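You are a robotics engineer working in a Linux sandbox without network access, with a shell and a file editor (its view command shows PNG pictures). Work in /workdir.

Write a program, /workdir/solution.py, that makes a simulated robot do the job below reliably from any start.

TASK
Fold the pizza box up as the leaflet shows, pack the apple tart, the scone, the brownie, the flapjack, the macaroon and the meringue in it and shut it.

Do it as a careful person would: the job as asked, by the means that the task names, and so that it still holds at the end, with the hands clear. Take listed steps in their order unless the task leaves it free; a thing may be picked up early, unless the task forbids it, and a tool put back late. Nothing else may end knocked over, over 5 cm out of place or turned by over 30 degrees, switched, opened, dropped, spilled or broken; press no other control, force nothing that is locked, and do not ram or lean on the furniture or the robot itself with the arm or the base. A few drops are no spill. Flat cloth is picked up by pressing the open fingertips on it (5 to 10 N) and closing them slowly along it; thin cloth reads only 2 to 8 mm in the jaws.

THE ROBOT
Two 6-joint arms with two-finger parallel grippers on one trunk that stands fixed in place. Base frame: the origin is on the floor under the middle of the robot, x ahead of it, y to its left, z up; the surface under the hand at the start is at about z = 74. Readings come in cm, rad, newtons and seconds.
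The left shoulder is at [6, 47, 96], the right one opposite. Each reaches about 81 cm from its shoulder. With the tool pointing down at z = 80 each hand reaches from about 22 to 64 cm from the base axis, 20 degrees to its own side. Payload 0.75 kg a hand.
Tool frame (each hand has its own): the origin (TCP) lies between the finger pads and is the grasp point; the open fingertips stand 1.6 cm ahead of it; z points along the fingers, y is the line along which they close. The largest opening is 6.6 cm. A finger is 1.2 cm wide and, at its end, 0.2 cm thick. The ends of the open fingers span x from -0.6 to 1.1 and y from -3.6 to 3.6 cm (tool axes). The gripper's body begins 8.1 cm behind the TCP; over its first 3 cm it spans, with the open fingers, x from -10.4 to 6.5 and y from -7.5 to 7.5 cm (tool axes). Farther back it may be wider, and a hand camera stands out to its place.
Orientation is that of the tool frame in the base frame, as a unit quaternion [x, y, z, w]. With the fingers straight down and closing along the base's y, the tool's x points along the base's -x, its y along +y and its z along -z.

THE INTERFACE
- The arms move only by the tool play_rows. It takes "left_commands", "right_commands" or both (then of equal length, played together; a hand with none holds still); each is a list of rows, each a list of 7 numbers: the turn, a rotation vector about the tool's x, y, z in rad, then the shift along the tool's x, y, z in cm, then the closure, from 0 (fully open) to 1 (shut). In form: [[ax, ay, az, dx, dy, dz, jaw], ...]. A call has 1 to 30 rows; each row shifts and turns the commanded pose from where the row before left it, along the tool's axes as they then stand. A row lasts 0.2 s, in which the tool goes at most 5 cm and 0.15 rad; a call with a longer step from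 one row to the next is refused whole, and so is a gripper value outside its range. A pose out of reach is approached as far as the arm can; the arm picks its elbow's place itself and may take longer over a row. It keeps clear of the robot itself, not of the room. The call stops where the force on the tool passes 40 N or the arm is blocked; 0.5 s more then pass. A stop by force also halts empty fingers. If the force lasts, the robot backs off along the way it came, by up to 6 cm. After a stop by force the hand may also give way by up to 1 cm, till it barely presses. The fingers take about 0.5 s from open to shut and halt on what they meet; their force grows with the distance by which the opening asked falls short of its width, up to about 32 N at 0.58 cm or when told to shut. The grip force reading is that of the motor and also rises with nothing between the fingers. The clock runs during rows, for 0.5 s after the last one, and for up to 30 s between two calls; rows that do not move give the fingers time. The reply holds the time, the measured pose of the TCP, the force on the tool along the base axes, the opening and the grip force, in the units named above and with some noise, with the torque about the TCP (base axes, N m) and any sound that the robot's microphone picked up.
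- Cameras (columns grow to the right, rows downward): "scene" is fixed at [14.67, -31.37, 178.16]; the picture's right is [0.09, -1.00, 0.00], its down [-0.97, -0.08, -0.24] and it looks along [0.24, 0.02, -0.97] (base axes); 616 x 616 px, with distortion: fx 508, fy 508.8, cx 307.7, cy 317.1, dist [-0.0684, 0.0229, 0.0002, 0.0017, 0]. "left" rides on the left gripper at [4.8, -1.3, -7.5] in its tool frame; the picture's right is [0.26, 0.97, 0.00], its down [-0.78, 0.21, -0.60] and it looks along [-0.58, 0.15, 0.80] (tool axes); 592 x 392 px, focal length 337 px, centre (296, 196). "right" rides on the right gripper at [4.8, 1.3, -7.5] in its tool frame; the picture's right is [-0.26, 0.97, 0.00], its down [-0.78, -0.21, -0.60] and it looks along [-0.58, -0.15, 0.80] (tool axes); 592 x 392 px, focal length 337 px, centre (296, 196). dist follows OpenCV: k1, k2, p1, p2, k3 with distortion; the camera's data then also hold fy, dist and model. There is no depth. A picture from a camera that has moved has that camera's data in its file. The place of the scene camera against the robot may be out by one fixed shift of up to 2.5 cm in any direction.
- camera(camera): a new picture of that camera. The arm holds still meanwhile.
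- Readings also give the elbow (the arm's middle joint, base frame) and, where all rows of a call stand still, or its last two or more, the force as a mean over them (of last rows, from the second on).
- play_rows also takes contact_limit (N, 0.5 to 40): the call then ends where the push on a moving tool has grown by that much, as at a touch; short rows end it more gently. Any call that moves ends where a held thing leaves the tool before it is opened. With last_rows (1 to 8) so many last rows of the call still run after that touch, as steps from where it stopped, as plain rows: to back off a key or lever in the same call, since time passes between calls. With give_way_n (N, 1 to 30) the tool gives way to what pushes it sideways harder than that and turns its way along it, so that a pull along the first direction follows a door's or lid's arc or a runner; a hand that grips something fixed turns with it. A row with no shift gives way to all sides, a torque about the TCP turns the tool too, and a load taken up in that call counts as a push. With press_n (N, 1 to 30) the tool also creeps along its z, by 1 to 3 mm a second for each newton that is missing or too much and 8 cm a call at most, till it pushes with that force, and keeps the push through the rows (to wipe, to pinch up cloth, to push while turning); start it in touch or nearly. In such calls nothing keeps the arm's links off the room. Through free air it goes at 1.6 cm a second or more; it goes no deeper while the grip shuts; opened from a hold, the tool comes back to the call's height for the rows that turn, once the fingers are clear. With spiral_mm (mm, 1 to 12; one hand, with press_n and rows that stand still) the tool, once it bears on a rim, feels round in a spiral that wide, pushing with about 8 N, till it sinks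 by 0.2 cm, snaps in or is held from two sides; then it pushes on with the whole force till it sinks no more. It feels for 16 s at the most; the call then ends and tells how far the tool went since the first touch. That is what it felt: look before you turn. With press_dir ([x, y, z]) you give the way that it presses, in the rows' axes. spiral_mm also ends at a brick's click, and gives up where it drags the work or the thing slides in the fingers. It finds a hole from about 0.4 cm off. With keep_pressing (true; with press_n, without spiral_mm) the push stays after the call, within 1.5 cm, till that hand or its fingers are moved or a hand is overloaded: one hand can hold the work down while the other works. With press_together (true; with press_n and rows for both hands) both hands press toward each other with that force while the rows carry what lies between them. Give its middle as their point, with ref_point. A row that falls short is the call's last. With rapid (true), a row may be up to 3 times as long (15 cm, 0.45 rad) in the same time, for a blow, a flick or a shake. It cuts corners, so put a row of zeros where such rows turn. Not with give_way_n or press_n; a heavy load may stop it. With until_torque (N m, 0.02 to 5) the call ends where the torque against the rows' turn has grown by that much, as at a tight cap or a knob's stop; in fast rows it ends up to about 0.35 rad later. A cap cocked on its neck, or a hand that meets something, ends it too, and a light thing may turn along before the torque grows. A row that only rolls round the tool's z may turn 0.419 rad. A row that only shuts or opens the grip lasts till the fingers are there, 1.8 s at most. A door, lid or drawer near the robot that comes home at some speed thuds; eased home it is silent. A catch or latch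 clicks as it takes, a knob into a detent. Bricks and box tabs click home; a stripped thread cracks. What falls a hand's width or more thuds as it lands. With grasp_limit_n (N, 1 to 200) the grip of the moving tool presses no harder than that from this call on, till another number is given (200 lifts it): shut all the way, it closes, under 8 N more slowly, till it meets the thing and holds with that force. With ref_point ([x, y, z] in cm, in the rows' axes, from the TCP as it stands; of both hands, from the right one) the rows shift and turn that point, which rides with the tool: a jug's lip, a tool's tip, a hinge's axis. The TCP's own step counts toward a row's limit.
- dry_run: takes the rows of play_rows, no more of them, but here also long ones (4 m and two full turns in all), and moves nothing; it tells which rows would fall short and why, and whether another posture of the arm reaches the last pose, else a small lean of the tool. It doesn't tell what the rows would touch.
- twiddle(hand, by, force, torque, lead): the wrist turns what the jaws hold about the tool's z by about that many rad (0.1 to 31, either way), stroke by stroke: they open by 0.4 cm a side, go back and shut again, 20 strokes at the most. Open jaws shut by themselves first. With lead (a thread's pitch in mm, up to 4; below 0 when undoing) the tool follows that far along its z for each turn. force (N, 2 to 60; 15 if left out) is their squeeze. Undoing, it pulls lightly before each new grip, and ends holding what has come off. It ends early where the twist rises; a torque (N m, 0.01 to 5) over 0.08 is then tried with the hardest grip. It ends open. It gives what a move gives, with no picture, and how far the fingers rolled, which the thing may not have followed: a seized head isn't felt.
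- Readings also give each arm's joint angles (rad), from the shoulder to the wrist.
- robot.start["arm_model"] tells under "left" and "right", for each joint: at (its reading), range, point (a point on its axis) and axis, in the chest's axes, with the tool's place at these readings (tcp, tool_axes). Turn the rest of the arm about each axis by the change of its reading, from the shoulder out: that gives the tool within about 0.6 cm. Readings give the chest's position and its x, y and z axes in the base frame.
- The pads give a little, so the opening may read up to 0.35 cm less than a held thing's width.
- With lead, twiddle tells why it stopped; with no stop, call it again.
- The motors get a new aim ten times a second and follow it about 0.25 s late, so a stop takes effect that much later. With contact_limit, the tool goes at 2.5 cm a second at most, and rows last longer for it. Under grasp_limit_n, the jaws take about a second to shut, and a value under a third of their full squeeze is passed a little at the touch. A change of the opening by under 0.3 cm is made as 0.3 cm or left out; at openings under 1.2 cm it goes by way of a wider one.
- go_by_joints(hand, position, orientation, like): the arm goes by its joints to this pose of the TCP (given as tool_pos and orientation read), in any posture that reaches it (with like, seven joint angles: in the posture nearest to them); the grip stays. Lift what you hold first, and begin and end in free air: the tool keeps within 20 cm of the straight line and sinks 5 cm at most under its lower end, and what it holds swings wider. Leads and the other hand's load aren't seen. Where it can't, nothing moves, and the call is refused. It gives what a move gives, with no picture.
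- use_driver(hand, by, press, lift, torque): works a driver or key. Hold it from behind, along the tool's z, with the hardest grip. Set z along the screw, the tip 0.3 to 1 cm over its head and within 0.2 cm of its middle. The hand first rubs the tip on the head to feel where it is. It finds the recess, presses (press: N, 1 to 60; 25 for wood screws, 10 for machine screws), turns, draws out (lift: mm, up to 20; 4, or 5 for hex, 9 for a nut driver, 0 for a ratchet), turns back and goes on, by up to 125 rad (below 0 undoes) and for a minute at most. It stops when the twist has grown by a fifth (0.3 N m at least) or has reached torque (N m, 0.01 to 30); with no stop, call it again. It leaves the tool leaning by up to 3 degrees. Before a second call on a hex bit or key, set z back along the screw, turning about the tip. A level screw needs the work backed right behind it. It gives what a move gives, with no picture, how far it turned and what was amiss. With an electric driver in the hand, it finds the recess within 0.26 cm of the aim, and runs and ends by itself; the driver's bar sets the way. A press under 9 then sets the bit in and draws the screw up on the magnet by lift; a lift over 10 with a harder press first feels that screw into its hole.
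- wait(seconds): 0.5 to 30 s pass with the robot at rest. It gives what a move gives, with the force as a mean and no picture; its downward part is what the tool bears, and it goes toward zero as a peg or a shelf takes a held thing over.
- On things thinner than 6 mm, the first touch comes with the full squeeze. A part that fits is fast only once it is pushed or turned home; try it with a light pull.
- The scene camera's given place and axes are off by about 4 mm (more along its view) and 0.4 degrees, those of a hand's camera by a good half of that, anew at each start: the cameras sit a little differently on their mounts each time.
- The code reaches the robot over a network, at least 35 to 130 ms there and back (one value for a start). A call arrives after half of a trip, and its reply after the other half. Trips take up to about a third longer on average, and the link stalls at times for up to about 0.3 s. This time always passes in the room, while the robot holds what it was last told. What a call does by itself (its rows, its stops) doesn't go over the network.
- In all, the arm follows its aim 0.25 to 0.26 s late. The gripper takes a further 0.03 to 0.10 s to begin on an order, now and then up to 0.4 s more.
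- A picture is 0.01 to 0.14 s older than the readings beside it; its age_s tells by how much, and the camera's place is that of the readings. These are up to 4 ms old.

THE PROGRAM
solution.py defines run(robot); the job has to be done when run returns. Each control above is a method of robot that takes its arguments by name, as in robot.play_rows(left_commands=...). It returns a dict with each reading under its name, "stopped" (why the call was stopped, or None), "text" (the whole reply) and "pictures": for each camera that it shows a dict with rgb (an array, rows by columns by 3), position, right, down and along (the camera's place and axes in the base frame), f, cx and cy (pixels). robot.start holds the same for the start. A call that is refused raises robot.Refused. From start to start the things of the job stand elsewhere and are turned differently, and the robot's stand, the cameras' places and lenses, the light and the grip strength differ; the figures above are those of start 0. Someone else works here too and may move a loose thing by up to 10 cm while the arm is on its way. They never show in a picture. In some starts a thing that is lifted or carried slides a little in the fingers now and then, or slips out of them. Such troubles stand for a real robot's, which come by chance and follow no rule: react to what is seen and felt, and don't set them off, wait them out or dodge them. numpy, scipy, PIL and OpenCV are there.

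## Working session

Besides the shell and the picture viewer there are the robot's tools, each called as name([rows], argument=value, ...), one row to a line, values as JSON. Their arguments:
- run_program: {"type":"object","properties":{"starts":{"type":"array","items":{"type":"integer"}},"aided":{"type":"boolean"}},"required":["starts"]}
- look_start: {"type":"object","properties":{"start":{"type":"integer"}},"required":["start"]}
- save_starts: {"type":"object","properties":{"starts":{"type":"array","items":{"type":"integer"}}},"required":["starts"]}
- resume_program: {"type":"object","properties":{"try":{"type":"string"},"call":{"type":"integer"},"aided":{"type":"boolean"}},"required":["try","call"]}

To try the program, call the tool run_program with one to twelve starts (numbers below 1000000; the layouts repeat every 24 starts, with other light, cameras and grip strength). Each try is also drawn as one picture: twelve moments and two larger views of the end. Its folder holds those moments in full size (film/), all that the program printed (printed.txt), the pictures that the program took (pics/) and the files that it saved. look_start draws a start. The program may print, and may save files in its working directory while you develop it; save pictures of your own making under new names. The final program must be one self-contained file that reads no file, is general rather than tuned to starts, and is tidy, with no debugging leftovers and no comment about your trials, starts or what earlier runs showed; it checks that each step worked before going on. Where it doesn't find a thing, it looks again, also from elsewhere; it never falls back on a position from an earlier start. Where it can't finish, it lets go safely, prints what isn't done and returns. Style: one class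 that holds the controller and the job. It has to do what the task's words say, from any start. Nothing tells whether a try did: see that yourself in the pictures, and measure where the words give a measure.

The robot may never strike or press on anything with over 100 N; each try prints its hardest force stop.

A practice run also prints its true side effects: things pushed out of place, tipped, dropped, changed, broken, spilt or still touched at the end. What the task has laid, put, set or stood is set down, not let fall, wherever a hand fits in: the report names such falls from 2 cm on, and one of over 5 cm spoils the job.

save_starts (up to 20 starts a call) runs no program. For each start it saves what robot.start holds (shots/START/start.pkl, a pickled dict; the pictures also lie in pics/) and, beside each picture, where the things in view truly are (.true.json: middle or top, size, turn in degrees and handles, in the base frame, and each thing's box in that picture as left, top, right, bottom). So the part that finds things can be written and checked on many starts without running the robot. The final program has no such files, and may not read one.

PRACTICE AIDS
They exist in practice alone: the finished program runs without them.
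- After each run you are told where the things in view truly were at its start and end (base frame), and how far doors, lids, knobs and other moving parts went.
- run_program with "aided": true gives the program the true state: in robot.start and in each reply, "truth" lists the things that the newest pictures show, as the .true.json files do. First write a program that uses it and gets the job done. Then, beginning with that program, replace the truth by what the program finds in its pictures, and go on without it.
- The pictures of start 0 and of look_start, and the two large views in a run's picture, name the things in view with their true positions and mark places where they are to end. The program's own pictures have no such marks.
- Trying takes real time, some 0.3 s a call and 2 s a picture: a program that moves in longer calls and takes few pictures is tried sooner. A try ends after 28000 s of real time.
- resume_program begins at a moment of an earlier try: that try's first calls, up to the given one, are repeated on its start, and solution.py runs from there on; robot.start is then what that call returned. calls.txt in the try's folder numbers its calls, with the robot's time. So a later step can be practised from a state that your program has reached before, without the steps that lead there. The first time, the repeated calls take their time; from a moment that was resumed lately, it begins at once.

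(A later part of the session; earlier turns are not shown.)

```bash
cd /workdir; cat src/d_fold.py
```

```text
    # ---------------------------------------------------------------- moves that fold card

    def crease(self, name):
        """A point of a panel's crease on the table, the way out along the flat panel, and the panel's width."""
        (x, y), out, width = PANELS[name].crease, PANELS[name].out, PANELS[name].width
        self.origin = vec(x, y, 0)
        return self.at(x, y), turn(UP, self.yaw + out) @ X, width

    def stance(self, hinge, out, least, most):
        """The hand's axes across a crease that keep the joints off their limits while it rolls from least to most.

        Also tells which finger is the outer one, how far the tip's corner hangs down and how far the roll can go."""
        axis, best = np.cross(out, UP), None
        for lean, outer in itertools.product((0, 8, -8, 16, -16, 24, -24), (1, -1)):
            axes = turn(out, lean) @ np.column_stack([np.cross(UP, outer * out), outer * out, -UP])
            q, worst, reached = None, 0.25, least
            for roll in np.linspace(least, most, 16):
                rolled = turn(axis, roll) @ axes
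                q = self.posture(hinge + 2 * rolled[:, 1] * outer - 0.5 * rolled[:, 2], rolled, near=q)
                if joint_margin(q) < 0.1:
                    break
                worst, reached = min(worst, joint_margin(q), abs(q[4]) - 0.08), roll
            score = reached / 50 + worst - abs(lean) * 1e-3
            if best is None or score > best[0]:
                best = score, axes, outer, max(0.6 * axes[2, 0], -1.1 * axes[2, 0]), reached
        return best[1:]

    def finger_aim(self, tip, axes, finger, opening, push=0.0, closing=None):
        """The waypoint that puts one fingertip (or with 0 their middle) at tip."""
        return aim(tip - axes @ vec(0, finger * opening / 2, TIP), axes, opening if closing is None else closing, push)

    def persist(self, *waypoints, hand="right", **options):
        """A loaded move that goes on where it is cut short only because the card has shifted in the jaws."""
        for _ in range(4):
            if self.move(*waypoints, hand=hand, loaded=True, **options):
                return True
            if "left the tool" not in (self.reading["stopped"] or ""):
                break
            place, axes = self.pose(hand)
            gaps = [np.linalg.norm(w[0] - place) + 5 * np.linalg.norm(rotvec(axes.T @ w[1])) for w in waypoints]
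            waypoints = waypoints[int(np.argmin(gaps)):]
        return False

    def pivot(self, out, finger, push, roll=0.0, opening=None, closing=None, slide=0.0, gain=0.7, rate=2.5, **options):
        """Rolls the hand and changes its opening about a fingertip that presses with the given push.

        With closing the jaws are told to close without the hand making up for it."""
        bias, now, tip = self.feel(), self.opening(), self.fingertip(finger)
        _, axes, felt = self.goal["right"]
        to = now if opening is None else opening
        count, way = math.ceil(max(abs(roll) / rate, abs(to - now) / 0.4, 1)), []
        for part in np.arange(1, count + 1) / count:
            goal = self.finger_aim(tip + out * slide * part, turn(np.cross(out, UP), roll * part) @ axes, finger,
                                   now + (to - now) * part, felt + (push - felt) * gain * min(1, 2 * part))
            way.append(aim(*goal[:2], closing if opening is None else goal[2], goal[3]))
        return self.move(*way, way[-1], way[-1], loaded=True, bias=bias, swing=8, **options)

    def bearing(self, out):
        """Where the table's push on the fingertips acts: from -0.5 at the inner tip to 0.5 at the outer one."""
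        force, moment = self.force(), np.array(self.reading["right_moment"])
        return (100 * moment @ np.cross(out, UP) - TIP * force @ out) / max(force[2], 5.0) / self.opening()

    def prise(self, name, angle, width=None, most=48, narrowest=2.5):
        """Raises a flat or low panel: one fingertip pins the card behind the crease, the other lifts the panel's edge."""
        hinge, out, own_width = self.crease(name)
        axes, outer, heel, most = self.stance(hinge, out, -8, most)
        width = width or own_width
        reach = width * cosd(angle)
        wide, axes = min(OPEN, reach + 1.9), turn(np.cross(out, UP), -7) @ axes

        def grasp(fold):
            press, pinch = np.interp(fold, (16, 40, 70), (28, 21, 16)), np.interp(fold + angle, (14, 24, 36, 56), (19, 15, 10, 6))
            return -press * (UP + 0.42 * out), float(pinch)

        above = self.finger_aim(hinge + out * (reach + 0.7) + UP * (heel + 0.8), axes, outer, wide)
        self.travel(above[0] + UP * (1 + width * sind(angle)), axes, opening=wide, floor=self.headroom())
        self.settle(*above[:2])
        self.shift(-0.7 * UP, step=0.5)
        for _ in range(4):
            if self.force()[2] > 2.5:
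                break
            self.pivot(out, outer, -5 * UP, gain=1)
        self.tell('touch')
        self.pivot(out, outer, -3 * UP - 2.5 * out, slide=-1.0, gain=1)
        self.tell('slid')
        push, pinch = grasp(angle)
        self.pivot(out, outer, push, gain=0.85, roll=1.5)
        for _ in range(14):
            self.tell(f'level {math.degrees(math.asin(outer*self.pose()[1][2,1])):.1f} b {self.bearing(out):.2f}')
            if self.bearing(out) < 0.25:
                break
            self.pivot(out, outer, push, roll=0.7)
        self.pivot(out, -outer, push, closing=reach - 0.3, grasp_limit_n=7)
        self.pivot(out, -outer, push, closing=self.opening() - 0.8, grasp_limit_n=pinch)
        self.tell(f'pinch b {self.bearing(out):.2f}')
        rolled = -2
        while rolled < most - 1 and (self.reading["right_gripper_force"] > 2.5 or angle > 18) and self.opening() > narrowest:
            roll = min(np.interp(rolled + angle, (0, 8, 25), (1.5, 3, 6)), most - rolled)
            rolled += roll
            push, pinch = grasp(angle + 1.25 * rolled)
            self.pivot(out, -outer, push, roll=roll, closing=self.opening() - 0.8, grasp_limit_n=pinch)
            self.tell(f'rolled {rolled:.0f}')
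        self.pivot(out, -outer, -8 * UP, closing=min(OPEN, self.opening() + 0.8))
        self.pivot(out, -outer, -8 * UP, roll=min(0, 6 - rolled), opening=OPEN, rate=7, grasp_limit_n=200)
        self.shift(0.4 * out + UP * (2.5 + width * sind(angle + 20)), step=1.5)
        self.tell('off')

    def pin(self, hinge, out, inset, stance, over):
        """Comes down astride a crease and presses the inner fingertip on the card that far behind it."""
        axes, outer, heel, _ = stance
        tip = hinge - inset * out + UP * (CARD + heel)
        above = self.finger_aim(tip + UP * (over + 0.8), axes, -outer, OPEN)
        self.travel(above[0] + UP, axes, opening=OPEN, floor=self.headroom())
        self.settle(*above[:2])
        self.move(self.finger_aim(tip + 0.4 * UP, axes, -outer, OPEN), self.finger_aim(tip, axes, -outer, OPEN, 5), step=0.8)
        self.pivot(out, -outer, -18 * UP - 3 * out, gain=0.9)

    def fold_over(self, name, angle, to, lean):
        """Folds a half-raised panel by closing the jaws on it, with one fingertip pinning the card behind its crease."""
        hinge, out, width = self.crease(name)
        stance = _, outer, _, lean = self.stance(hinge, out, -3, lean)
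        inset = min(OPEN - 0.6 - max(width * cosd(angle), 0) - CARD / 2, width + 0.3)

        def gap(fold, roll):
            if fold < 90 + roll:
                return width * cosd(fold - roll) + CARD / 2 * (sind(fold - roll) - sind(roll)) + inset * cosd(roll)
            return (inset * sind(fold) + CARD / 2 * (1 + cosd(fold))) / sind(fold - roll)

        while width * cosd(to - lean) + inset * cosd(lean) < 0.45:
            to -= 1
        self.pin(hinge, out, inset, stance, width * sind(angle))
        self.tell(f'down inset {inset:.1f} to {to:.0f} lean {lean:.0f}')
        push, upright = -18 * UP - 3 * out, min(to, 90 + lean)
        for third in (1, 2, 3):
            self.pivot(out, -outer, push, roll=lean / 3, rate=5, grasp_limit_n=20,
                       opening=min(OPEN, gap(angle + (upright - angle) * third / 3, lean * third / 3)))
        self.pivot(out, -outer, push, opening=gap(to, lean) - 0.05)
        self.tell(f'fold {to:.0f}')
        self.pause(2)
        self.pivot(out, -outer, push / 2, roll=-lean / 2, opening=min(OPEN, inset + 2.2), rate=7, grasp_limit_n=200)
        self.pivot(out, -outer, push / 3, roll=-lean / 2, opening=OPEN, rate=7)
        self.shift(UP * (width + 1.5), step=1.5)
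        self.tell('off')

    def take_side(self, name, along):
        """Grips a standing side by its faces; returns the pose of the hand."""
        hinge, out, width = self.crease(name)
        hinge, angle = hinge + turn(UP, self.yaw) @ Y * along, self.angles[name]
        axes = self.stance(hinge, out, angle - 90, 0)[0]
        rolled = turn(np.cross(out, UP), angle - 90)
        above, astride = (self.finger_aim(hinge + rolled @ UP * radius, rolled @ axes, 0, 2.4) for radius in (width + 1, width - 2.1))
        self.travel(*above[:2], opening=2.4, floor=self.headroom())
        self.move(astride, step=1.5)
        self.tell('astride')
        self.grip(0, grasp_limit_n=200)
        self.tell('gripped')
        return astride[:2]

    def slide_box(self, name, x, y, yaw):
        """Slides the box to a place by one of its standing sides, turning it only once it is well on its way."""
        place, axes = self.take_side(name, along=4.0 if yaw == 180 else 0.5)
        change, goal, way = wrap(yaw - self.yaw), vec(x, y, TABLE), []
        for shifted, turned in ((0.3, 0), (0.6, 0.15), (0.85, 0.45), (1, 0.75), (1, 1)):
            spun = turn(UP, change * turned)
            way.append(aim(self.centre + (goal - self.centre) * shifted + spun @ (place - self.centre), spun @ axes, 0))
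        if self.opening() < 0.6:
            self.persist(*way, step=1.0, swing=2.5)
        self.tell('carried')
        now, now_axes = self.pose()
        spun = turn(UP, heading(now_axes[:, 1]) - heading(axes[:, 1]))
        self.centre = vec(*(now + spun @ (self.centre - place))[:2], TABLE)
        self.yaw += heading(spun[:, 0])
        self.move(*[aim(now, now_axes, 2.4)] * 2, aim(now + 5 * UP, now_axes), loaded=True, step=1.5)

    def swing_ear(self, name, to, push):
        """Takes an ear by its faces and swings it in about its upright crease, pressing the box down so that it stays."""
        side, end = (1 if "right" in name else -1), (1 if "back" in name else -1)
        self.origin = vec(9.65 * side, 9.82 * end, 0)
        box, lean, angle = turn(UP, self.yaw), self.angles[PANELS[name].parent], self.angles[name]
        up = box @ vec(side * cosd(lean), 0, sind(lean))
        hinge, along = self.at(*np.multiply(PANELS[name].crease, 1), CARD / 2), box @ Y * end

        def holding(fold, opening, finger, height=2.9, force=0.0):
            reach = turn(up, fold * side * end) @ along
            axes = np.column_stack([finger * reach, np.cross(-up, finger * reach), -up])
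            return self.finger_aim(hinge + reach * (4.2 - 0.25 * finger) + up * height, axes, 0, opening, force)

        def margin(finger):
            middle = self.posture(*holding((angle + to) / 2, 0, finger)[:2])
            return min(joint_margin(self.posture(*holding(fold, 0, finger)[:2], near=middle)) for fold in folds)

        folds, rest = np.linspace(angle, to, 24), 0.65 * (to - 14)
        finger = max((1, -1), key=margin)
        self.travel(*holding(angle, 3, finger, 6)[:2], opening=3, floor=self.headroom())
        self.move(holding(angle, 3, finger), step=1.5)
        self.tell('astride')
        self.grip(0, grasp_limit_n=200)
        self.tell('gripped')
        for chunk in np.array_split(folds[1:], 4):
            self.persist(*(holding(fold, 0, finger, force=np.interp(fold, (70, 120), (2, push))) for fold in chunk))
            self.tell(f'ear {chunk[-1]:.0f}')
        self.pause(2)
        self.persist(*(holding(fold, 0, finger) for fold in np.linspace(to, rest, 10)[1:]))
        self.move(*[holding(rest, 2.5, finger)] * 2, holding(rest, 2.5, finger, 6.5), loaded=True, step=1.5)
        self.tell('off')

    def crease_wall_top(self):
        """Creases the narrow wall top: with the front wall pinned, the outer fingertip wedges the standing inner wall up."""
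        hinge, out, _ = self.crease("wall top")
        stance = _, outer, _, _ = self.stance(hinge, out, -8, 22)
        slope = self.angles["wall top"] + self.angles["inner wall"]
        inset = min(OPEN - 1.2 - PANELS["inner wall"].width * cosd(slope), 1.9)
        self.pin(hinge, out, inset, stance, 0.7 + PANELS["inner wall"].width * sind(slope))
        self.tell(f'down inset {inset:.1f}')
        self.pivot(out, -outer, -20 * UP - 4 * out, roll=-1, opening=inset + 2.4, grasp_limit_n=12)
        self.pivot(out, -outer, -20 * UP - 4 * out, roll=-3, opening=inset + 1.0)
        push = -28 * (UP + 0.36 * out)
        for pinches in ((14, *[15] * 8, 16, 16, 16), (16, 18, 20, 20, 20, 20)):
            self.pivot(out, -outer, push, gain=0.9)
            for number, pinch in enumerate(pinches):
                self.pivot(out, -outer, push, roll=2 * (number > 0), closing=self.opening() - 0.8, grasp_limit_n=pinch)
                self.tell(f'lift {pinch}')
                if self.opening() < inset + 0.1:
                    break
            self.pivot(out, -outer, -22 * UP - 2 * out, roll=-number, opening=inset + 1.5, grasp_limit_n=20)
            self.pivot(out, -outer, -22 * UP - 2 * out, roll=-number, opening=inset + 1.5)
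            if pinches[0] < 16:
                self.pivot(out, -outer, push, opening=inset + 1.0, gain=0.9)
        self.pivot(out, -outer, -8 * UP, roll=4, opening=4.5, grasp_limit_n=200)
        self.shift(7 * UP, step=1.5)
        self.tell('off')

    def roll_in(self):
        """Rolls the inner wall down over the ears with one fingertip, while the other finger comes to back the front wall."""
        hinge, out, _ = self.crease("front wall")
        axes, outer, heel, _ = self.stance(hinge, out, -3, 3)
        wall, top, slope = np.cumsum([self.angles[name] for name in FRONT])

        def way(angle):
            return out * cosd(angle) + UP * sind(angle)

        def leading(inward, height, opening, push=0.0):
            return self.finger_aim(hinge - inward * out + UP * (height + heel), axes, -outer, opening, push)

        touch = UP * CARD / 2 + 5.0 * way(wall) + WALL_TOP * way(top) + 3.9 * way(slope) + CARD / 2 * way(slope - 90)
        inward, height = -touch @ out, touch[2]
        above = leading(inward - 0.3, height + 1.3, OPEN)
        self.travel(above[0] + UP, axes, opening=OPEN, floor=self.headroom())
        self.settle(*above[:2])
        self.move(leading(inward, height, OPEN), step=0.5, grasp_limit_n=10)
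        self.tell('on')
        for point in ((-0.3, 6.8, OPEN, 0), (1.4, 6.3, 6.0, 1), (3.0, 5.6, 5.4, 2), (3.8, 4.9, 5.0, 3), (3.9, 4.0, 4.4, 5), (3.7, 3.3, 3.9, 6),
                      (2.9, 2.35, 3.0, 3), (1.8, 1.7, 1.9, 1), (0.8, 1.4, 0.9, 0)):
            if point[0] > inward + 0.5 or point[1] < 5:
                self.persist(leading(*point), step=0.4)
                self.tell(f'lever {point}')
        self.grip(0, grasp_limit_n=25)
        self.tell('pinch')
        self.pivot(out, 0, -14 * UP, closing=0, grasp_limit_n=4)
        self.pivot(out, 0, -10 * UP, closing=0)
        self.tell('ease')
        self.grip(3.0, grasp_limit_n=200)
        self.shift(6 * UP)
        self.tell('off')

    def seat_front(self):
        """Presses on the wall top with both fingertips till the tabs are home in their slots."""
        hinge, out, _ = self.crease("front wall")
        axes, _, heel, _ = self.stance(hinge, np.cross(UP, out), -3, 3)
        top = hinge - 0.4 * out + UP * (5.5 + heel) - 0.25 * axes[:, 0]
        above = self.finger_aim(top + UP, axes, 0, OPEN)
        self.travel(*above[:2], opening=OPEN, floor=self.headroom())
        self.settle(*above[:2])
        self.move(self.finger_aim(top, axes, 0, OPEN, 4), step=0.4)
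        for force in (10, 18, 26, 31, 31):
            self.pivot(out, 0, -force * UP, gain=0.9)
            self.tell(f'press {force}')
        self.pivot(out, 0, -3 * UP, gain=1)
        self.shift(4 * UP)
        self.tell('off')

    # ---------------------------------------------------------------- the steps of the leaflet

    def look_along(self, name, free):
        """Looks along a crease, with the hand turned as it works there."""
        hinge, out, _ = self.crease(name)
        facing = heading(-self.stance(hinge, out, -8, 48)[0][:, 0]) - self.yaw
        self.look(*(turn(UP, -self.yaw) @ (hinge + 3 * out - self.centre))[:2], facing, free)

    def stand_up(self, name, least, fold, lean):
        """Creases a panel so far that it stays at an angle of least or more by itself."""
        self.look_along(name, {})
        for _ in range(9):
            angle = self.angles[name]
            if angle >= least:
                return
            if angle < 33:
                self.prise(name, max(angle, 0))
            else:
                self.fold_over(name, angle, fold, lean)
                fold += 3 * (angle > 60)
            self.look_along(name, {name: (0, 120)})
        raise Unfinished(f"the {name} does not stay up")

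    def move_box(self, side, x, y, yaw):
        for _ in range(4):
            if np.linalg.norm(self.centre[:2] - (x, y)) < 2 and abs(wrap(self.yaw - yaw)) < 4:
                return
            self.slide_box(side, x, y, yaw)
            self.look_along(side, {side: (60, 105)})
        raise Unfinished("the box could not be slid into reach")

    def fold_sides(self):
        first, second = SIDES if self.centre[0] > 43 else SIDES[::-1]
        self.stand_up(first, 78, 139, 40)
        self.move_box(first, 42, -46, 180)
        self.stand_up(second, 78, 139, 40)

    def fold_ears(self, end):
        for side in ("right", "left"):
            name = f"{side} {end} ear"
            x, y = PANELS[name].crease
            for attempt in range(5):
                self.look(x, y, 180, {name: (0, 120), f"{side} side": (66, 100)})
                if self.angles[name] > 85 - 3 * attempt:
                    break
                self.swing_ear(name, 156 + 3 * attempt, 8 + 3 * attempt)
            else:
                raise Unfinished(f"the {name} does not stay folded")

    def fold_front(self):
        """Creases the inner wall, the wall top and the front wall in turn, then rolls them over the ears and seats the tabs."""
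        self.look_along("inner wall", {})
        for _ in range(18):
            wall, top, inner = (self.angles[name] for name in FRONT)
            if wall > 82 and wall + top + inner > 255:
                clicks = self.clicks
                self.seat_front()
                if self.clicks > clicks:
                    self.angles.update(dict.fromkeys(FRONT, 90.0))
                    return
            elif wall > 33:
                self.roll_in()
            elif wall > 10 or top > 32:
                self.prise("front wall", max(wall, 0), width=5.5, narrowest=3.3)
            elif top + inner > 36:
                self.crease_wall_top()
            else:
                self.prise("inner wall", max(top + inner, 0))
            self.look_along("front wall", {"front wall": (0, 96), "wall top": (0, 96), "inner wall": (0, 114)})
        raise Unfinished("the front wall is not locked")
```

```bash
cd /workdir; cat src/dev.py tmp/e.py dev/V.py dev/lg.sh
```

```text
# ======================================================= development harness
import pickle, base64, time, re
np.set_printoptions(precision=2, suppress=True, linewidth=220)
LOG=open('log.txt','w')
def log(*a):
    print(*a,file=LOG); LOG.flush()
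class Spy:
    def __init__(s, robot, n):
        s.r=robot; s.start=robot.start; s.Refused=robot.Refused; s.n=n; s.truth={}; s.fresh=[]; s.note(robot.start)
    def note(s, r):
        if r.get('truth'):
            s.fresh=[t['name'] for t in r['truth']]
            for t in r['truth']: s.truth[t['name']]=t
        return r
    def __getattr__(s, k):
        def f(**kw):
            r=getattr(s.r,k)(**kw); s.n+=1
            if r.get('stopped'): log(f'  [{s.n}] STOP', r['stopped'].replace('stopped in ','').replace(' (right hand)','')[:70])
            for l in r['text'].split('\n'):
                if 'out of reach' in l or 'sound' in l or 'hear' in l or 'click' in l or 'thud' in l: log(f'  [{s.n}] !!', l[:200])
            return s.note(r)
        return f
SHORT={'right side':'Rs','left side':'Ls','front wall':'Fw','wall top':'Wt','inner wall':'Iw','right front ear':'Rfe','left front ear':'Lfe','right back ear':'Rbe','left back ear':'Lbe','back wall':'Bw','lid':'Lid','right wing':'Rw','left wing':'Lw','flap':'Fl'}
def own(k): return k[10:].replace('lid ','')
class Dev(PizzaBoxJob):
    gauge=None; cheat=True; nlook=0; origin=np.zeros(3)
    def raw_box(s):
        T=s.robot.truth; b=T['pizza box']; c=vec(*b['centre'][:2],TABLE); yaw=b['yaw']
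        P={'right side':(9.65,0),'left side':(-9.65,0),'front wall':(0,-10.17),'back wall':(0,10.16)}
        pr=[(vec(*P[k],0),vec(*T['pizza box '+k]['pivot'][:2],TABLE)) for k in P if 'pizza box '+k in s.robot.fresh]+[(vec(0,0,0),c)]
        if len(pr)>2:
            a=np.array([p[0] for p in pr]); w=np.array([p[1] for p in pr]); a0,w0=a.mean(0),w.mean(0); a=a-a0; w=w-w0
            yaw=math.degrees(math.atan2((a[:,0]*w[:,1]-a[:,1]*w[:,0]).sum(),(a[:,:2]*w[:,:2]).sum())); c=w0-turn(UP,yaw)@a0
        return c,yaw
    def to_mine(s,p):
        if s.gauge is None: return p
        return s.gauge[0]+turn(UP,s.gauge[2])@(p-s.gauge[1])
    def true_box(s):
        c,yaw=s.raw_box(); return s.to_mine(c),yaw+(s.gauge[2] if s.gauge else 0)
    def set_gauge(s):
        if s.robot.truth:
            c,yaw=s.raw_box(); s.gauge=(s.centre.copy(),c,wrap(s.yaw-yaw)); log('gauge',s.centre-c,round(s.gauge[2],2))
    def true_angles(s):
        T=s.robot.truth; a={own(k):t['now'] for k,t in T.items() if 'now' in t and own(k) in SHORT}
        if 'pizza box lid' in s.robot.fresh and 'pizza box back wall' not in s.robot.fresh:
            c,yaw=s.raw_box(); p=turn(UP,-yaw)@(vec(*T['pizza box lid']['pivot'])-c); a['back wall']=math.degrees(math.atan2(p[2]-0.15,p[1]-10.16))
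        return a
    def fresh(s): return {own(k) for k in s.robot.fresh}|({'back wall'} if 'pizza box lid' in s.robot.fresh else set())
    def keep(s,view,**kw):
        s.nlook+=1
        img=cv2.imencode('.jpg',np.clip(np.exp(view.colours)-6+.5,0,255).astype(np.uint8),[cv2.IMWRITE_JPEG_QUALITY,97,cv2.IMWRITE_JPEG_SAMPLING_FACTOR,cv2.IMWRITE_JPEG_SAMPLING_FACTOR_444])[1]
        rec=dict(img=img,cam=tuple(view[1:]),before=(s.centre.copy(),s.yaw,dict(s.angles)),n=s.robot.n,**kw)
        if s.robot.truth: rec.update(box=s.true_box(),angles=s.true_angles(),fresh=s.fresh(),things={k:{**t,'centre':s.to_mine(vec(*t['centre']))} for k,t in s.robot.truth.items() if not k.startswith('pizza') and 'centre' in t})
        with open('looks.pkl','ab') as f: pickle.dump(rec,f)
    def accept(s,view,fit,focus,free):
        s.keep(view,focus=focus,free=dict(free),fit=(fit.pose,fit.angles,fit.quality))
        ok=super().accept(view,fit,focus,free); txt=''
        if s.robot.truth:
            c,yaw=s.true_box(); A=s.true_angles(); loc=turn(UP,-s.yaw)@(focus-s.centre); err=(fit.pose[1]+fit.pose[0]@loc-c-turn(UP,yaw)@loc)[:2]; dy=wrap(heading(fit.pose[0][:,0])-yaw)
            txt=f"err {err} {dy:.1f} "+' '.join(f"{SHORT[k]}={fit.angles[k]:.0f}/{A.get(k,0):.0f}{'' if k in s.fresh() else '?'}" for k in free)
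            s._bad=np.linalg.norm(err)>0.5 or abs(dy)>1.5 or not ok
        else: txt=f"box {fit.pose[1][0]:.1f},{fit.pose[1][1]:.1f},{heading(fit.pose[0][:,0])%360:.1f} "+' '.join(f"{SHORT[k]}={fit.angles[k]:.0f}" for k in free)
        log(f"{s.robot.n} LOOK{s.nlook} q {fit.quality:.2f} {txt}")
        s._looked=True
        return ok or (s.cheat and bool(s.robot.truth))
    def adopt(s,fit):
        super().adopt(fit)
        if s.cheat and s.robot.truth and getattr(s,'_looked',False):
            s.angles={**s.angles,**{k:v for k,v in s.true_angles().items() if k in s.fresh()}}
            if s._bad: s.centre,s.yaw=s.true_box()
        s._looked=False
    def tell(s,tag='',hand='right'):
        p,R=s.pose(hand); o=s.opening(hand); txt=''
        c,yaw=s.true_box() if s.robot.truth else (s.centre,s.yaw); B=turn(UP,yaw)
        tips=[B.T@(p+R@vec(0,k*o/2,TIP)-c)-s.origin for k in (-1,1)]
        txt=f"{np.round(tips[0],1)}{np.round(tips[1],1)}"
        if s.robot.truth:
            b=s.robot.truth['pizza box']
            txt+=f" box {c[0]:.1f},{c[1]:.1f},{yaw%360:.1f}"+(f" z{b['centre'][2]} t{b['tilt']}" if b['tilt'] or b['centre'][2]>74.2 else '')+' '+' '.join(f"{SHORT[k]}={v:.0f}" for k,v in s.true_angles().items() if abs(v)>1.5 and k in s.fresh())
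        r=s.reading
        log(re.sub(' +',' ',f"{s.robot.n} {tag}: op {o:.2f}/{r[hand+'_gripper_force']:.0f} F{np.round(s.force(hand)).astype(int)} M{np.round(r[hand+'_moment'],1)} {txt}").replace('[ ','['))
    def mark(s,name):
        s.pause(0.5)
        st={k:v for k,v in s.__dict__.items() if k not in ('robot','reading') and not k.startswith('_')}
        st['mount']={h:tuple(m[1:]) for h,m in s.mount.items()}
        pickle.dump((s.robot.n,st,s.robot.truth),open(f'mark_{name}.pkl','wb')); log(f'== mark {name} at call {s.robot.n}, t={s.reading["time"]}')
def traced(name):
    f=getattr(PizzaBoxJob,name)
    def g(s,*a,**k):
        log('--',name,*[round(x,1) if isinstance(x,float) else x for x in a]); return f(s,*a,**k)
    setattr(Dev,name,g)
for _n in ('prise','fold_over','slide_box','swing_ear','crease_wall_top','roll_in','seat_front','find_box'): traced(_n)
def make(robot):
    if not STATE: return Dev(Spy(robot,0))
    n,st,truth=pickle.loads(base64.b64decode(STATE)); spy=Spy(robot,n); spy.truth={**truth,**spy.truth}
    d=Dev.__new__(Dev); d.robot=spy; d.reading=robot.start; d.__dict__.update(st); d.mount={h:View(None,*m) for h,m in st['mount'].items()}; return d
def begin(d):
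    d.find_box(np.arange(0,360,3)); d.calibrate('right',8); d.set_gauge(); log('errors',np.round(d.errors['right']/ARM_DOUBT,1))
def run(robot):
    d=make(robot)
    try:
        begin(d); d.mark('cal')
        d.fold_sides(); d.mark('sides')
        d.fold_ears('front'); d.mark('ears')
        d.fold_front(); d.mark('front')
        d.move_box('right side',42,-42,180)
        d.fold_ears('back'); d.mark('backears')
        for n in ('right wing','left wing'): d.stand_up(n,90,157,45)
        d.stand_up('flap',62,122,35); d.mark('flap')
    except Unfinished as e: log('UNFINISHED',e); print(e)
    d.park('right'); d.robot.camera(camera='scene'); log('time',d.reading['time'])
import sys,glob,json; sys.path.insert(0,'/workdir/dev')
exec(''.join(open(f).read() for f in sorted(glob.glob('/workdir/src/[a-z]_*.py'))))
from vis0 import load
from PIL import Image
np.set_printoptions(precision=2,suppress=True,linewidth=200)
J=PizzaBoxJob.__new__(PizzaBoxJob)
FLAT=dict.fromkeys(PANELS,0.0)
def true_pose(things):
    T={t['name']:t for t in things}; b=T['pizza box']; c=vec(*b['centre'][:2],TABLE); yaw=b['yaw']
    P={'right side':(9.65,0),'left side':(-9.65,0),'front wall':(0,-10.17),'back wall':(0,10.16)}
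    if all(abs(t.get('now',0))<1 for t in things): P.update({'wall top':(0,-15.17),'inner wall':(0,-15.84),'right back ear':(12.22,9.82),'right front ear':(12.22,-9.82),'left back ear':(-12.22,9.82),'left front ear':(-12.22,-9.82)})
    pr=[(vec(*P[k],0),vec(*T['pizza box '+k]['pivot'][:2],TABLE)) for k in P if 'pizza box '+k in T]+[(vec(0,0,0),c)]
    if len(pr)>2:
        a=np.array([p[0] for p in pr]); w=np.array([p[1] for p in pr]); a0,w0=a.mean(0),w.mean(0); a=a-a0; w=w-w0
        yaw=math.degrees(math.atan2((a[:,0]*w[:,1]-a[:,1]*w[:,0]).sum(),(a[:,:2]*w[:,:2]).sum())); c=w0-turn(UP,yaw)@a0
    return c,yaw
def tips_of(view,hand):
    m=mirror(hand); C=np.column_stack([unit(vec(-0.26*m,0.97,0)),unit(vec(-0.78,-0.21*m,-0.6)),unit(vec(-0.58,-0.15*m,0.8))])
    R=view.axes@np.linalg.inv(C); return view.place+R@(vec(0,0,TIP)-vec(4.8,1.3*m,-7.5))
def overlay(view,text='',s=1):
    im=np.clip(np.exp(view.colours)-6,0,255).astype(np.uint8); im=cv2.resize(im,None,fx=s,fy=s,interpolation=cv2.INTER_CUBIC)
    for p,n,t,c,m in zip(*J._debug[:5]):
        cv2.circle(im,tuple(np.round((p+.5)*s*16-8).astype(int).tolist()),20,(90,90,255) if not c else ((0,220,0) if t else (0,255,255)) if m else (255,0,0),-1,cv2.LINE_AA,4)
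    for k,l in enumerate(text.split('\n')): cv2.putText(im,l,(4,im.shape[0]-6-14*k),0,0.42,(255,255,0),1)
    return im
def sheet(ims,cols,out='/workdir/tmp/m.png',s=1):
    h=max(i.shape[0] for i in ims); w=max(i.shape[1] for i in ims); M=np.zeros((h*-(-len(ims)//cols),w*cols,3),np.uint8)
    for k,i in enumerate(ims): M[k//cols*h:k//cols*h+i.shape[0],k%cols*w:k%cols*w+i.shape[1]]=i
    Image.fromarray(cv2.resize(M,None,fx=s,fy=s,interpolation=cv2.INTER_AREA)).save(out)
#!/bin/bash
# lg.sh run [exclude-regex] [drop-fields-regex]
f=$(ls -d /workdir/runs/$1*/log.txt|head -1)
grep -v -E "${2:-zzzz}" $f | sed -E "s/ (${3:-zzz})=-?[0-9]+//g; s/ M\[[^]]*\]/${M:+&}/"
```

```bash
cd /workdir; cat tmp/old_d_pack.py tmp/pack.py; echo ------; cat tmp/lid.py; echo -----; cat tmp/tuck.py
```

```text
    # ---------------------------------------------------------------- packing

    def grasp_axes(self, jaw, tilt):
        """The hand's axes with the jaws closing along the heading jaw and the fingers tilted about that line."""
        return turn(UP, jaw - 90) @ turn(Y, -tilt) @ DOWN

    def grasp_place(self, spot, axes, floor=0.0):
        """The TCP's place for a pastry at spot, with the fingertips' lowest corner just over the floor."""
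        corner = max(0.6 * axes[2, 0], -1.1 * axes[2, 0]) - TIP * axes[2, 2]
        height = corner + 0.45
        ahead = (height - 1.2) / -axes[2, 2]
        return vec(*(spot - ahead * axes[:, 2] - 0.25 * axes[:, 0])[:2], TABLE + floor + height)

    def reachable(self, place, axes, hand):
        """Whether the arm gets there, and 7 cm higher, without being stretched out or near a joint's stop."""
        postures = [inverse_kinematics(place + UP * up, axes, hand) for up in (0, 7)]
        return all(joint_margin(q) > 0.1 and q[2] > 0.42 and q[4] > 0.15 for q in postures)

    def best_grasp(self, pastry, others, hand, steepest):
        """The cheapest (cost, jaw heading, tilt, width) with room for the fingers, or None."""
        if pastry.round:
            ways = [(jaw, pastry.width) for jaw in range(-180, 180, 15)]
        else:
            ways = [(pastry.yaw + quarter, pastry.width if quarter % 180 else pastry.length) for quarter in (0, 90, 180, 270)]
        radial, found = heading(pastry.spot - shoulder(hand)), []
        for jaw, width in ways:
            fingers = [pastry.spot + side * turn(UP, jaw) @ X * min(OPEN, width + 2) / 2 for side in (-1, 1)]
            room = min([other.distance(finger) for other in others for finger in fingers] + [2.0])
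            for tilt in range(0, steepest + 1, 3):
                axes = self.grasp_axes(jaw, tilt)
                if self.reachable(self.grasp_place(pastry.spot, axes), axes, hand):
                    cost = tilt + 20 * (2 - room) ** 2 + abs(wrap(jaw - 90 - radial)) / 15 + 12 * (width > 5)
                    found.append((cost, jaw, tilt, width))
                    break
        return min(found, default=None)

    def pick(self, pastry, hand, grasp):
        _, jaw, tilt, width = grasp
        axes, wide = self.grasp_axes(jaw, tilt), min(OPEN, width + 2)
        place = self.grasp_place(pastry.spot, axes)
        self.travel(place + 6 * UP, axes, hand, opening=wide, floor=9)
        self.settle(place + 3 * UP, axes, hand)
        self.move(aim(place, axes), hand=hand, step=1.0)
        self.tell('astride', hand)
        self.grip(0, hand, grasp_limit_n=3)
        self.tell('gripped', hand)
        return self.pose(hand)[0] - place

    def set_down(self, spot, axes, hand, floor, clear, offset):
        place = self.grasp_place(spot, axes, floor) + UP * offset[2]
        self.travel(place + UP * clear, axes, hand, floor=place[2] + clear - TABLE)
        self.tell('over', hand)
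        self.move(aim(place + UP, axes), hand=hand, step=1.5)
        self.move(aim(place, axes), hand=hand, step=0.4)
        self.tell('down', hand)
        self.grip(min(OPEN, self.opening(hand) + 1.1), hand)
        self.shift(UP * max(clear, 5), hand, step=1.5)
        self.tell('up', hand)
NAMES=('apple tart','scone','brownie','flapjack','macaroon','meringue')
def true_pastries(d):
    T=d.robot.truth
    return {n:Pastry(vec(*T[n]['centre'][:2],TABLE),n not in('brownie','flapjack'),T[n]['size'][0],T[n]['size'][1],T[n]['yaw']) for n in NAMES}
def pack(d):
    left=list(NAMES); cells=[(x,y) for y in (4.4,-3.4) for x in (5.5,0,-5.5)]
    while left:
        d.observe(); P=true_pastries(d)
        n=min(left,key=lambda n:np.linalg.norm(P[n].spot-shoulder('right'))); others=[P[m] for m in left if m!=n]
        g=d.best_grasp(P[n],others,'right',15); log('--',n,P[n].spot,g)
        if g is not None:
            off=d.pick(P[n],'right',g); x,y=cells.pop(0)
            d.set_down(d.at(x,y),d.grasp_axes(d.yaw-90,g[2]),'right',CARD,6.2,off); left.remove(n)
            log('   lies',turn(UP,-d.yaw)@(vec(*d.robot.truth[n]['centre'])-d.centre),d.robot.truth[n]['tilt'],(x,y))
        else:
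            g,hand=min(((d.best_grasp(P[n],others,h,42),h) for h in('left','right')),key=lambda o:o[0][0] if o[0] else 1e9); log('   relay',hand,g)
            if hand=='left': d.travel(vec(36,-30,100),DOWN)
            off=d.pick(P[n],hand,g); spot=vec(38,-2,TABLE)
            d.set_down(spot,d.grasp_axes(heading(spot-shoulder(hand))+90,g[2]),hand,0,1.2,off)
            log('   lies',d.robot.truth[n]['centre'],d.robot.truth[n]['tilt'])
            if hand=='left': d.travel(vec(32,35,100),DOWN,'left')
------
def say(d,t,hand='right'):
    d.tell(t,hand); T=d.robot.truth
    if 'pizza box lid' in d.robot.fresh:
        c,yaw=d.true_box(); p=turn(UP,-yaw)@(vec(*T['pizza box lid']['pivot'])-c); log(f"        Bw~{math.degrees(math.atan2(p[2]-0.15,p[1]-10.16)):.0f}")
def hold(d):
    d.observe(); d.origin=vec(9.65,0,0)
    axes=d.grasp_axes(d.yaw+180,45); tip=d.at(9.65,-4.3,3.1)
    a=d.finger_aim(tip,axes,0,2.6)
    d.travel(a[0]+4*UP,axes,'left',opening=2.6,floor=11); d.settle(a[0]+3*UP,axes,'left'); d.tell('above','left')
    d.move(aim(*a[:2]),hand='left',step=1.0); d.tell('astride','left'); d.grip(0,'left',grasp_limit_n=200); d.tell('held','left')
    d.move(aim(*d.goal['left'][:2],0,5),hand='left',loaded=True); d.tell('pressed','left')
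def let_go(d,far=True):
    d.move(aim(*d.goal['left'][:2],0,0),hand='left',loaded=True)
    d.grip(2.2,'left'); ax=d.pose('left')[1]; d.shift(-9*ax[:,2]+UP,'left',step=1.5)
    if far: d.travel(vec(32,35,100),DOWN,'left')
def lift(d):
    d.observe()
    hinge,out,width=d.crease('lid flap')
    axis=np.cross(out,UP); back=d.at(-2,10.16,0.15); d.origin=vec(0,10.16,0)
    ang=d.angles['lid flap']; outer=-1
    def holding(bw,lid,opening,radius=1.8,pull=0,lag=0):
        R=turn(axis,bw+lid); rolled=R@turn(axis,ang-90-lag)
        axes=np.column_stack([np.cross(UP,outer*out),outer*out,-UP])
        return d.finger_aim(back+turn(axis,bw)@out*5.07+R@(out*19.37)+rolled@UP*radius,rolled@axes,0,opening,R@out*pull)
    d.travel(*holding(0,0,4,5)[:2],opening=4); d.move(holding(0,0,4),step=1.5); d.tell('astride')
    d.grip(0,grasp_limit_n=200); d.tell('gripped')
    def at(t,pull=1.5): return holding(t*0.9,t*0.1,0,pull=np.interp(t,(10,30),(0,pull)),lag=np.interp(t,(0,20,70,100),(0,8,12,24)))
    for a in range(0,100,20):
        d.persist(*(at(l) for l in np.linspace(a,a+20,7)[1:])); say(d,f'lift {a+20}')
        if d.robot.truth['pizza box']['tilt']>10: return
    d.pause(2); say(d,'paused')
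    d.persist(*(holding(t*0.9,t*0.1,0,lag=np.interp(t,(45,55,96),(0,-15,20))) for t in range(96,44,-3))); say(d,'back')
    d.move(holding(40,5,3),holding(40,5,3),holding(40,5,3,7),loaded=True,step=1.5); say(d,'off')
def pushing(d,theta,r=16.5,clear=0.0,push=0.0,back=0.0):
    out=turn(UP,d.yaw)@Y; axis=np.cross(out,UP)
    tip=d.at(0,10.16,0.15)+turn(axis,min(theta,88))@out*5.07+turn(axis,theta)@(out*r-UP*(0.35+clear))+out*back
    axes=turn(axis,-np.interp(theta,(30,60,110,165),(50,42,30,0)))@np.column_stack([np.cross(UP,-out),-out,-UP])
    return d.finger_aim(tip,axes,0,0,push)
def behind(d,bw,theta,r=16.5,clear=0.0):
    out=turn(UP,d.yaw)@Y; axis=np.cross(out,UP)
    tip=d.at(0,10.16,0.15)+turn(axis,bw)@out*5.07+turn(axis,theta)@(out*r-UP*(0.35+clear))
    axes=turn(axis,-np.interp(theta,(30,60,110,165),(50,42,30,0)))@np.column_stack([np.cross(UP,-out),-out,-UP])
    return d.finger_aim(tip,axes,0,0)
def lid_state(d):
    T=d.robot.truth; c,yaw=d.true_box(); p=turn(UP,-yaw)@(vec(*T['pizza box lid']['pivot'])-c)
    bw=math.degrees(math.atan2(p[2]-0.15,p[1]-10.16)); return bw,bw+T['pizza box lid']['now']
def shut(d,r=16.5):
    d.observe(); bw,th=lid_state(d); log('lid',bw,th)
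    w=behind(d,bw,th,r=24,clear=2.5); d.move(aim(d.pose()[0]+5*UP,d.pose()[1],0)); d.travel(w[0]+UP*10,w[1],opening=0,floor=28)
    d.move(w,behind(d,bw,th,r=r,clear=2.5),step=1.5); say(d,'behind')
    for t0,t1 in zip(*(lambda a:(a[:-1],a[1:]))(np.linspace(th,112,4))):
        d.move(*(behind(d,np.interp(t,(th,110),(bw,90)),t,r) for t in np.linspace(t0,t1,8)[1:]),loaded=True); say(d,f'push {t1:.0f}')
    let_go(d); d.mark('ajar'); say(d,'ajar')
    for t in range(112,180,10):
        d.move(behind(d,90,t+5,r),behind(d,90,min(180,t+10),r),loaded=True,step=0.8); say(d,f'push {t+10}')
        if d.force()[2]>12: break
    d.robot.camera(camera='scene'); d.mark('down')
    out=turn(UP,d.yaw)@Y
    for k in range(3): d.pivot(out,0,-12*UP-3*out,closing=0); say(d,'press')
    d.mark('pressed')
    d.pivot(out,0,-2*UP,closing=0)
    d.shift(10*UP,step=0.7); d.pause(2); say(d,'off')
-----
def unbend(d,to=25):
    d.observe(); bw,th=lid_state(d); lid=th-bw
    hinge,out,width=d.crease('lid flap')
    axis=np.cross(out,UP); back=d.at(-2,10.16,0.15); d.origin=vec(0,10.16,0)
    ang=d.angles['lid flap']; outer=-1
    def holding(fl,opening,radius=1.8):
        R=turn(axis,bw+lid); rolled=R@turn(axis,fl-90)
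        axes=np.column_stack([np.cross(UP,outer*out),outer*out,-UP])
        return d.finger_aim(back+turn(axis,bw)@out*5.07+R@(out*19.37)+rolled@UP*radius,rolled@axes,0,opening)
    d.move(holding(ang,4,6),holding(ang,4),step=1.5); say(d,'astride'); d.grip(0,grasp_limit_n=200)
    for part in np.array_split(np.linspace(ang,to,15),3):
        d.persist(*(holding(f,0) for f in part)); say(d,'unbend')
    d.pause(2)
    d.persist(*(holding(f,0) for f in np.linspace(to,70,8))); say(d,'back')
    d.move(holding(70,4),holding(70,4),holding(70,4,7),loaded=True,step=1.5); say(d,'off')
def lower(d,r=16.5):
    d.observe(); bw,th=lid_state(d); log('lid',bw,th)
    w=behind(d,bw,th,r=24,clear=2.5); d.move(aim(d.pose()[0]+5*UP,d.pose()[1],0)); d.travel(w[0]+UP*10,w[1],opening=0,floor=28)
    d.move(w,behind(d,bw,th,r=r,clear=2.5),step=1.5); say(d,'behind')
    d.move(*(behind(d,np.interp(t,(th,110),(bw,90)),t,r) for t in np.linspace(th,112,22)[1:]),loaded=True); say(d,f'push')
    let_go(d); say(d,'ajar')
    d.move(*(behind(d,90,t,r) for t in np.linspace(112,152,9)[1:]),loaded=True,step=1.0); say(d,f'push')
def tuck(d,flap=120,a=4.2,b=2.3):
    d.observe(); out=turn(UP,d.yaw)@Y; H=d.at(0,10.16,5.22); axis=np.cross(out,UP)
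    tilted=lambda t:turn(axis,-t)@np.column_stack([np.cross(UP,-out),-out,-UP])
    frame=lambda alpha:(-out*cosd(alpha)+UP*sind(alpha),out*sind(alpha)+UP*cosd(alpha))
    u,n=frame(27)
    d.move(d.finger_aim(H+u*10+0.3*n,tilted(35),0,0),loaded=True,step=1.0); say(d,'slid')
    def block(alpha,fore,clear=0.0):
        u,n=frame(alpha)
        C=H+19.37*u
        upper,low=C-a*u+0.15*n,C-b*n+(0.15-b*math.tan(math.radians(flap-90)))*u
        y=unit(low-upper); z=-(n*(y@u)-u*(y@n))
        axes=np.column_stack([np.cross(y*sign,z),y*sign,z])
        return d.finger_aim((upper+low)/2-z*clear+u*fore,axes,0,np.linalg.norm(low-upper))
    best=None
    for sign in (1,-1):
        m=min(joint_margin(inverse_kinematics(*block(al,2.3)[:2],'left')) for al in (28,20,8)); log('sign',sign,m)
        if best is None or m>best[0]: best=m,sign
    sign=best[1]
    w=block(28,2.6,2); w=aim(w[0]-2*out,*w[1:3]); d.travel(w[0],w[1],'left',opening=w[2],floor=14); d.move(block(28,2.6,1),block(22,2.4),hand='left',step=1.0); say(d,'block','left')
    d.move(d.finger_aim(H+3*out+3*UP,tilted(35),0,0),d.finger_aim(H+1.5*out-1.2*UP,tilted(35),0,0),step=2); d.settle(*d.finger_aim(H+0.3*out-1.2*UP,tilted(35),0,0)[:2]); say(d,'backstop')
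    for al_,fl in ((22,1.2),(21,0.5),(20,0),(16,0),(13,0),(10,0),(7.5,0)):
        d.move(block(al_,fl),hand='left',loaded=True,step=0.6); say(d,f'tuck {al_} {fl}','left')
    place,axes=d.pose('left'); upper=place+axes@vec(0,-sign*d.opening('left')/2,TIP)
    tilt=math.degrees(math.acos(-axes[2,2])); log('tilt',tilt)
    for t,o in ((24,4.4),(18,5.0),(18,5.8)):
        d.move(d.finger_aim(upper,turn(axis,t-tilt)@axes,-sign,o),hand='left',loaded=True,step=0.6); say(d,f'roll {t}','left')
    d.shift(-3*d.pose('left')[1][:,2]-out,'left',step=0.6); say(d,'withdrawn','left')
    d.pause(3); say(d,'wait','left')
    d.travel(vec(32,35,100),DOWN,'left',floor=14)
    d.shift(2*out+7*UP); axes=tilted(0)
    d.move(d.finger_aim(d.at(0,-7,11),axes,0,0)); say(d,'over')
    for z in (7.5,6.5,5.8,5.3):
        d.move(d.finger_aim(d.at(0,-7,z),axes,0,0),loaded=True,step=0.5); say(d,f'press {z}')
    d.move(d.finger_aim(d.at(0,-7,5.0),axes,0,0,6),loaded=True,step=0.5); say(d,f'press')
    d.move(d.finger_aim(d.at(0,-7,12),axes,0,0),loaded=True,step=1); say(d,f'off')
    d.pause(20); say(d,'end')
def run(robot):
    d=make(robot); d.observe(); let_go(d,False); hold(d); unbend(d); d.mark('unbent'); lower(d)
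    tuck(d)
    survey(d); say(d,'final')
```

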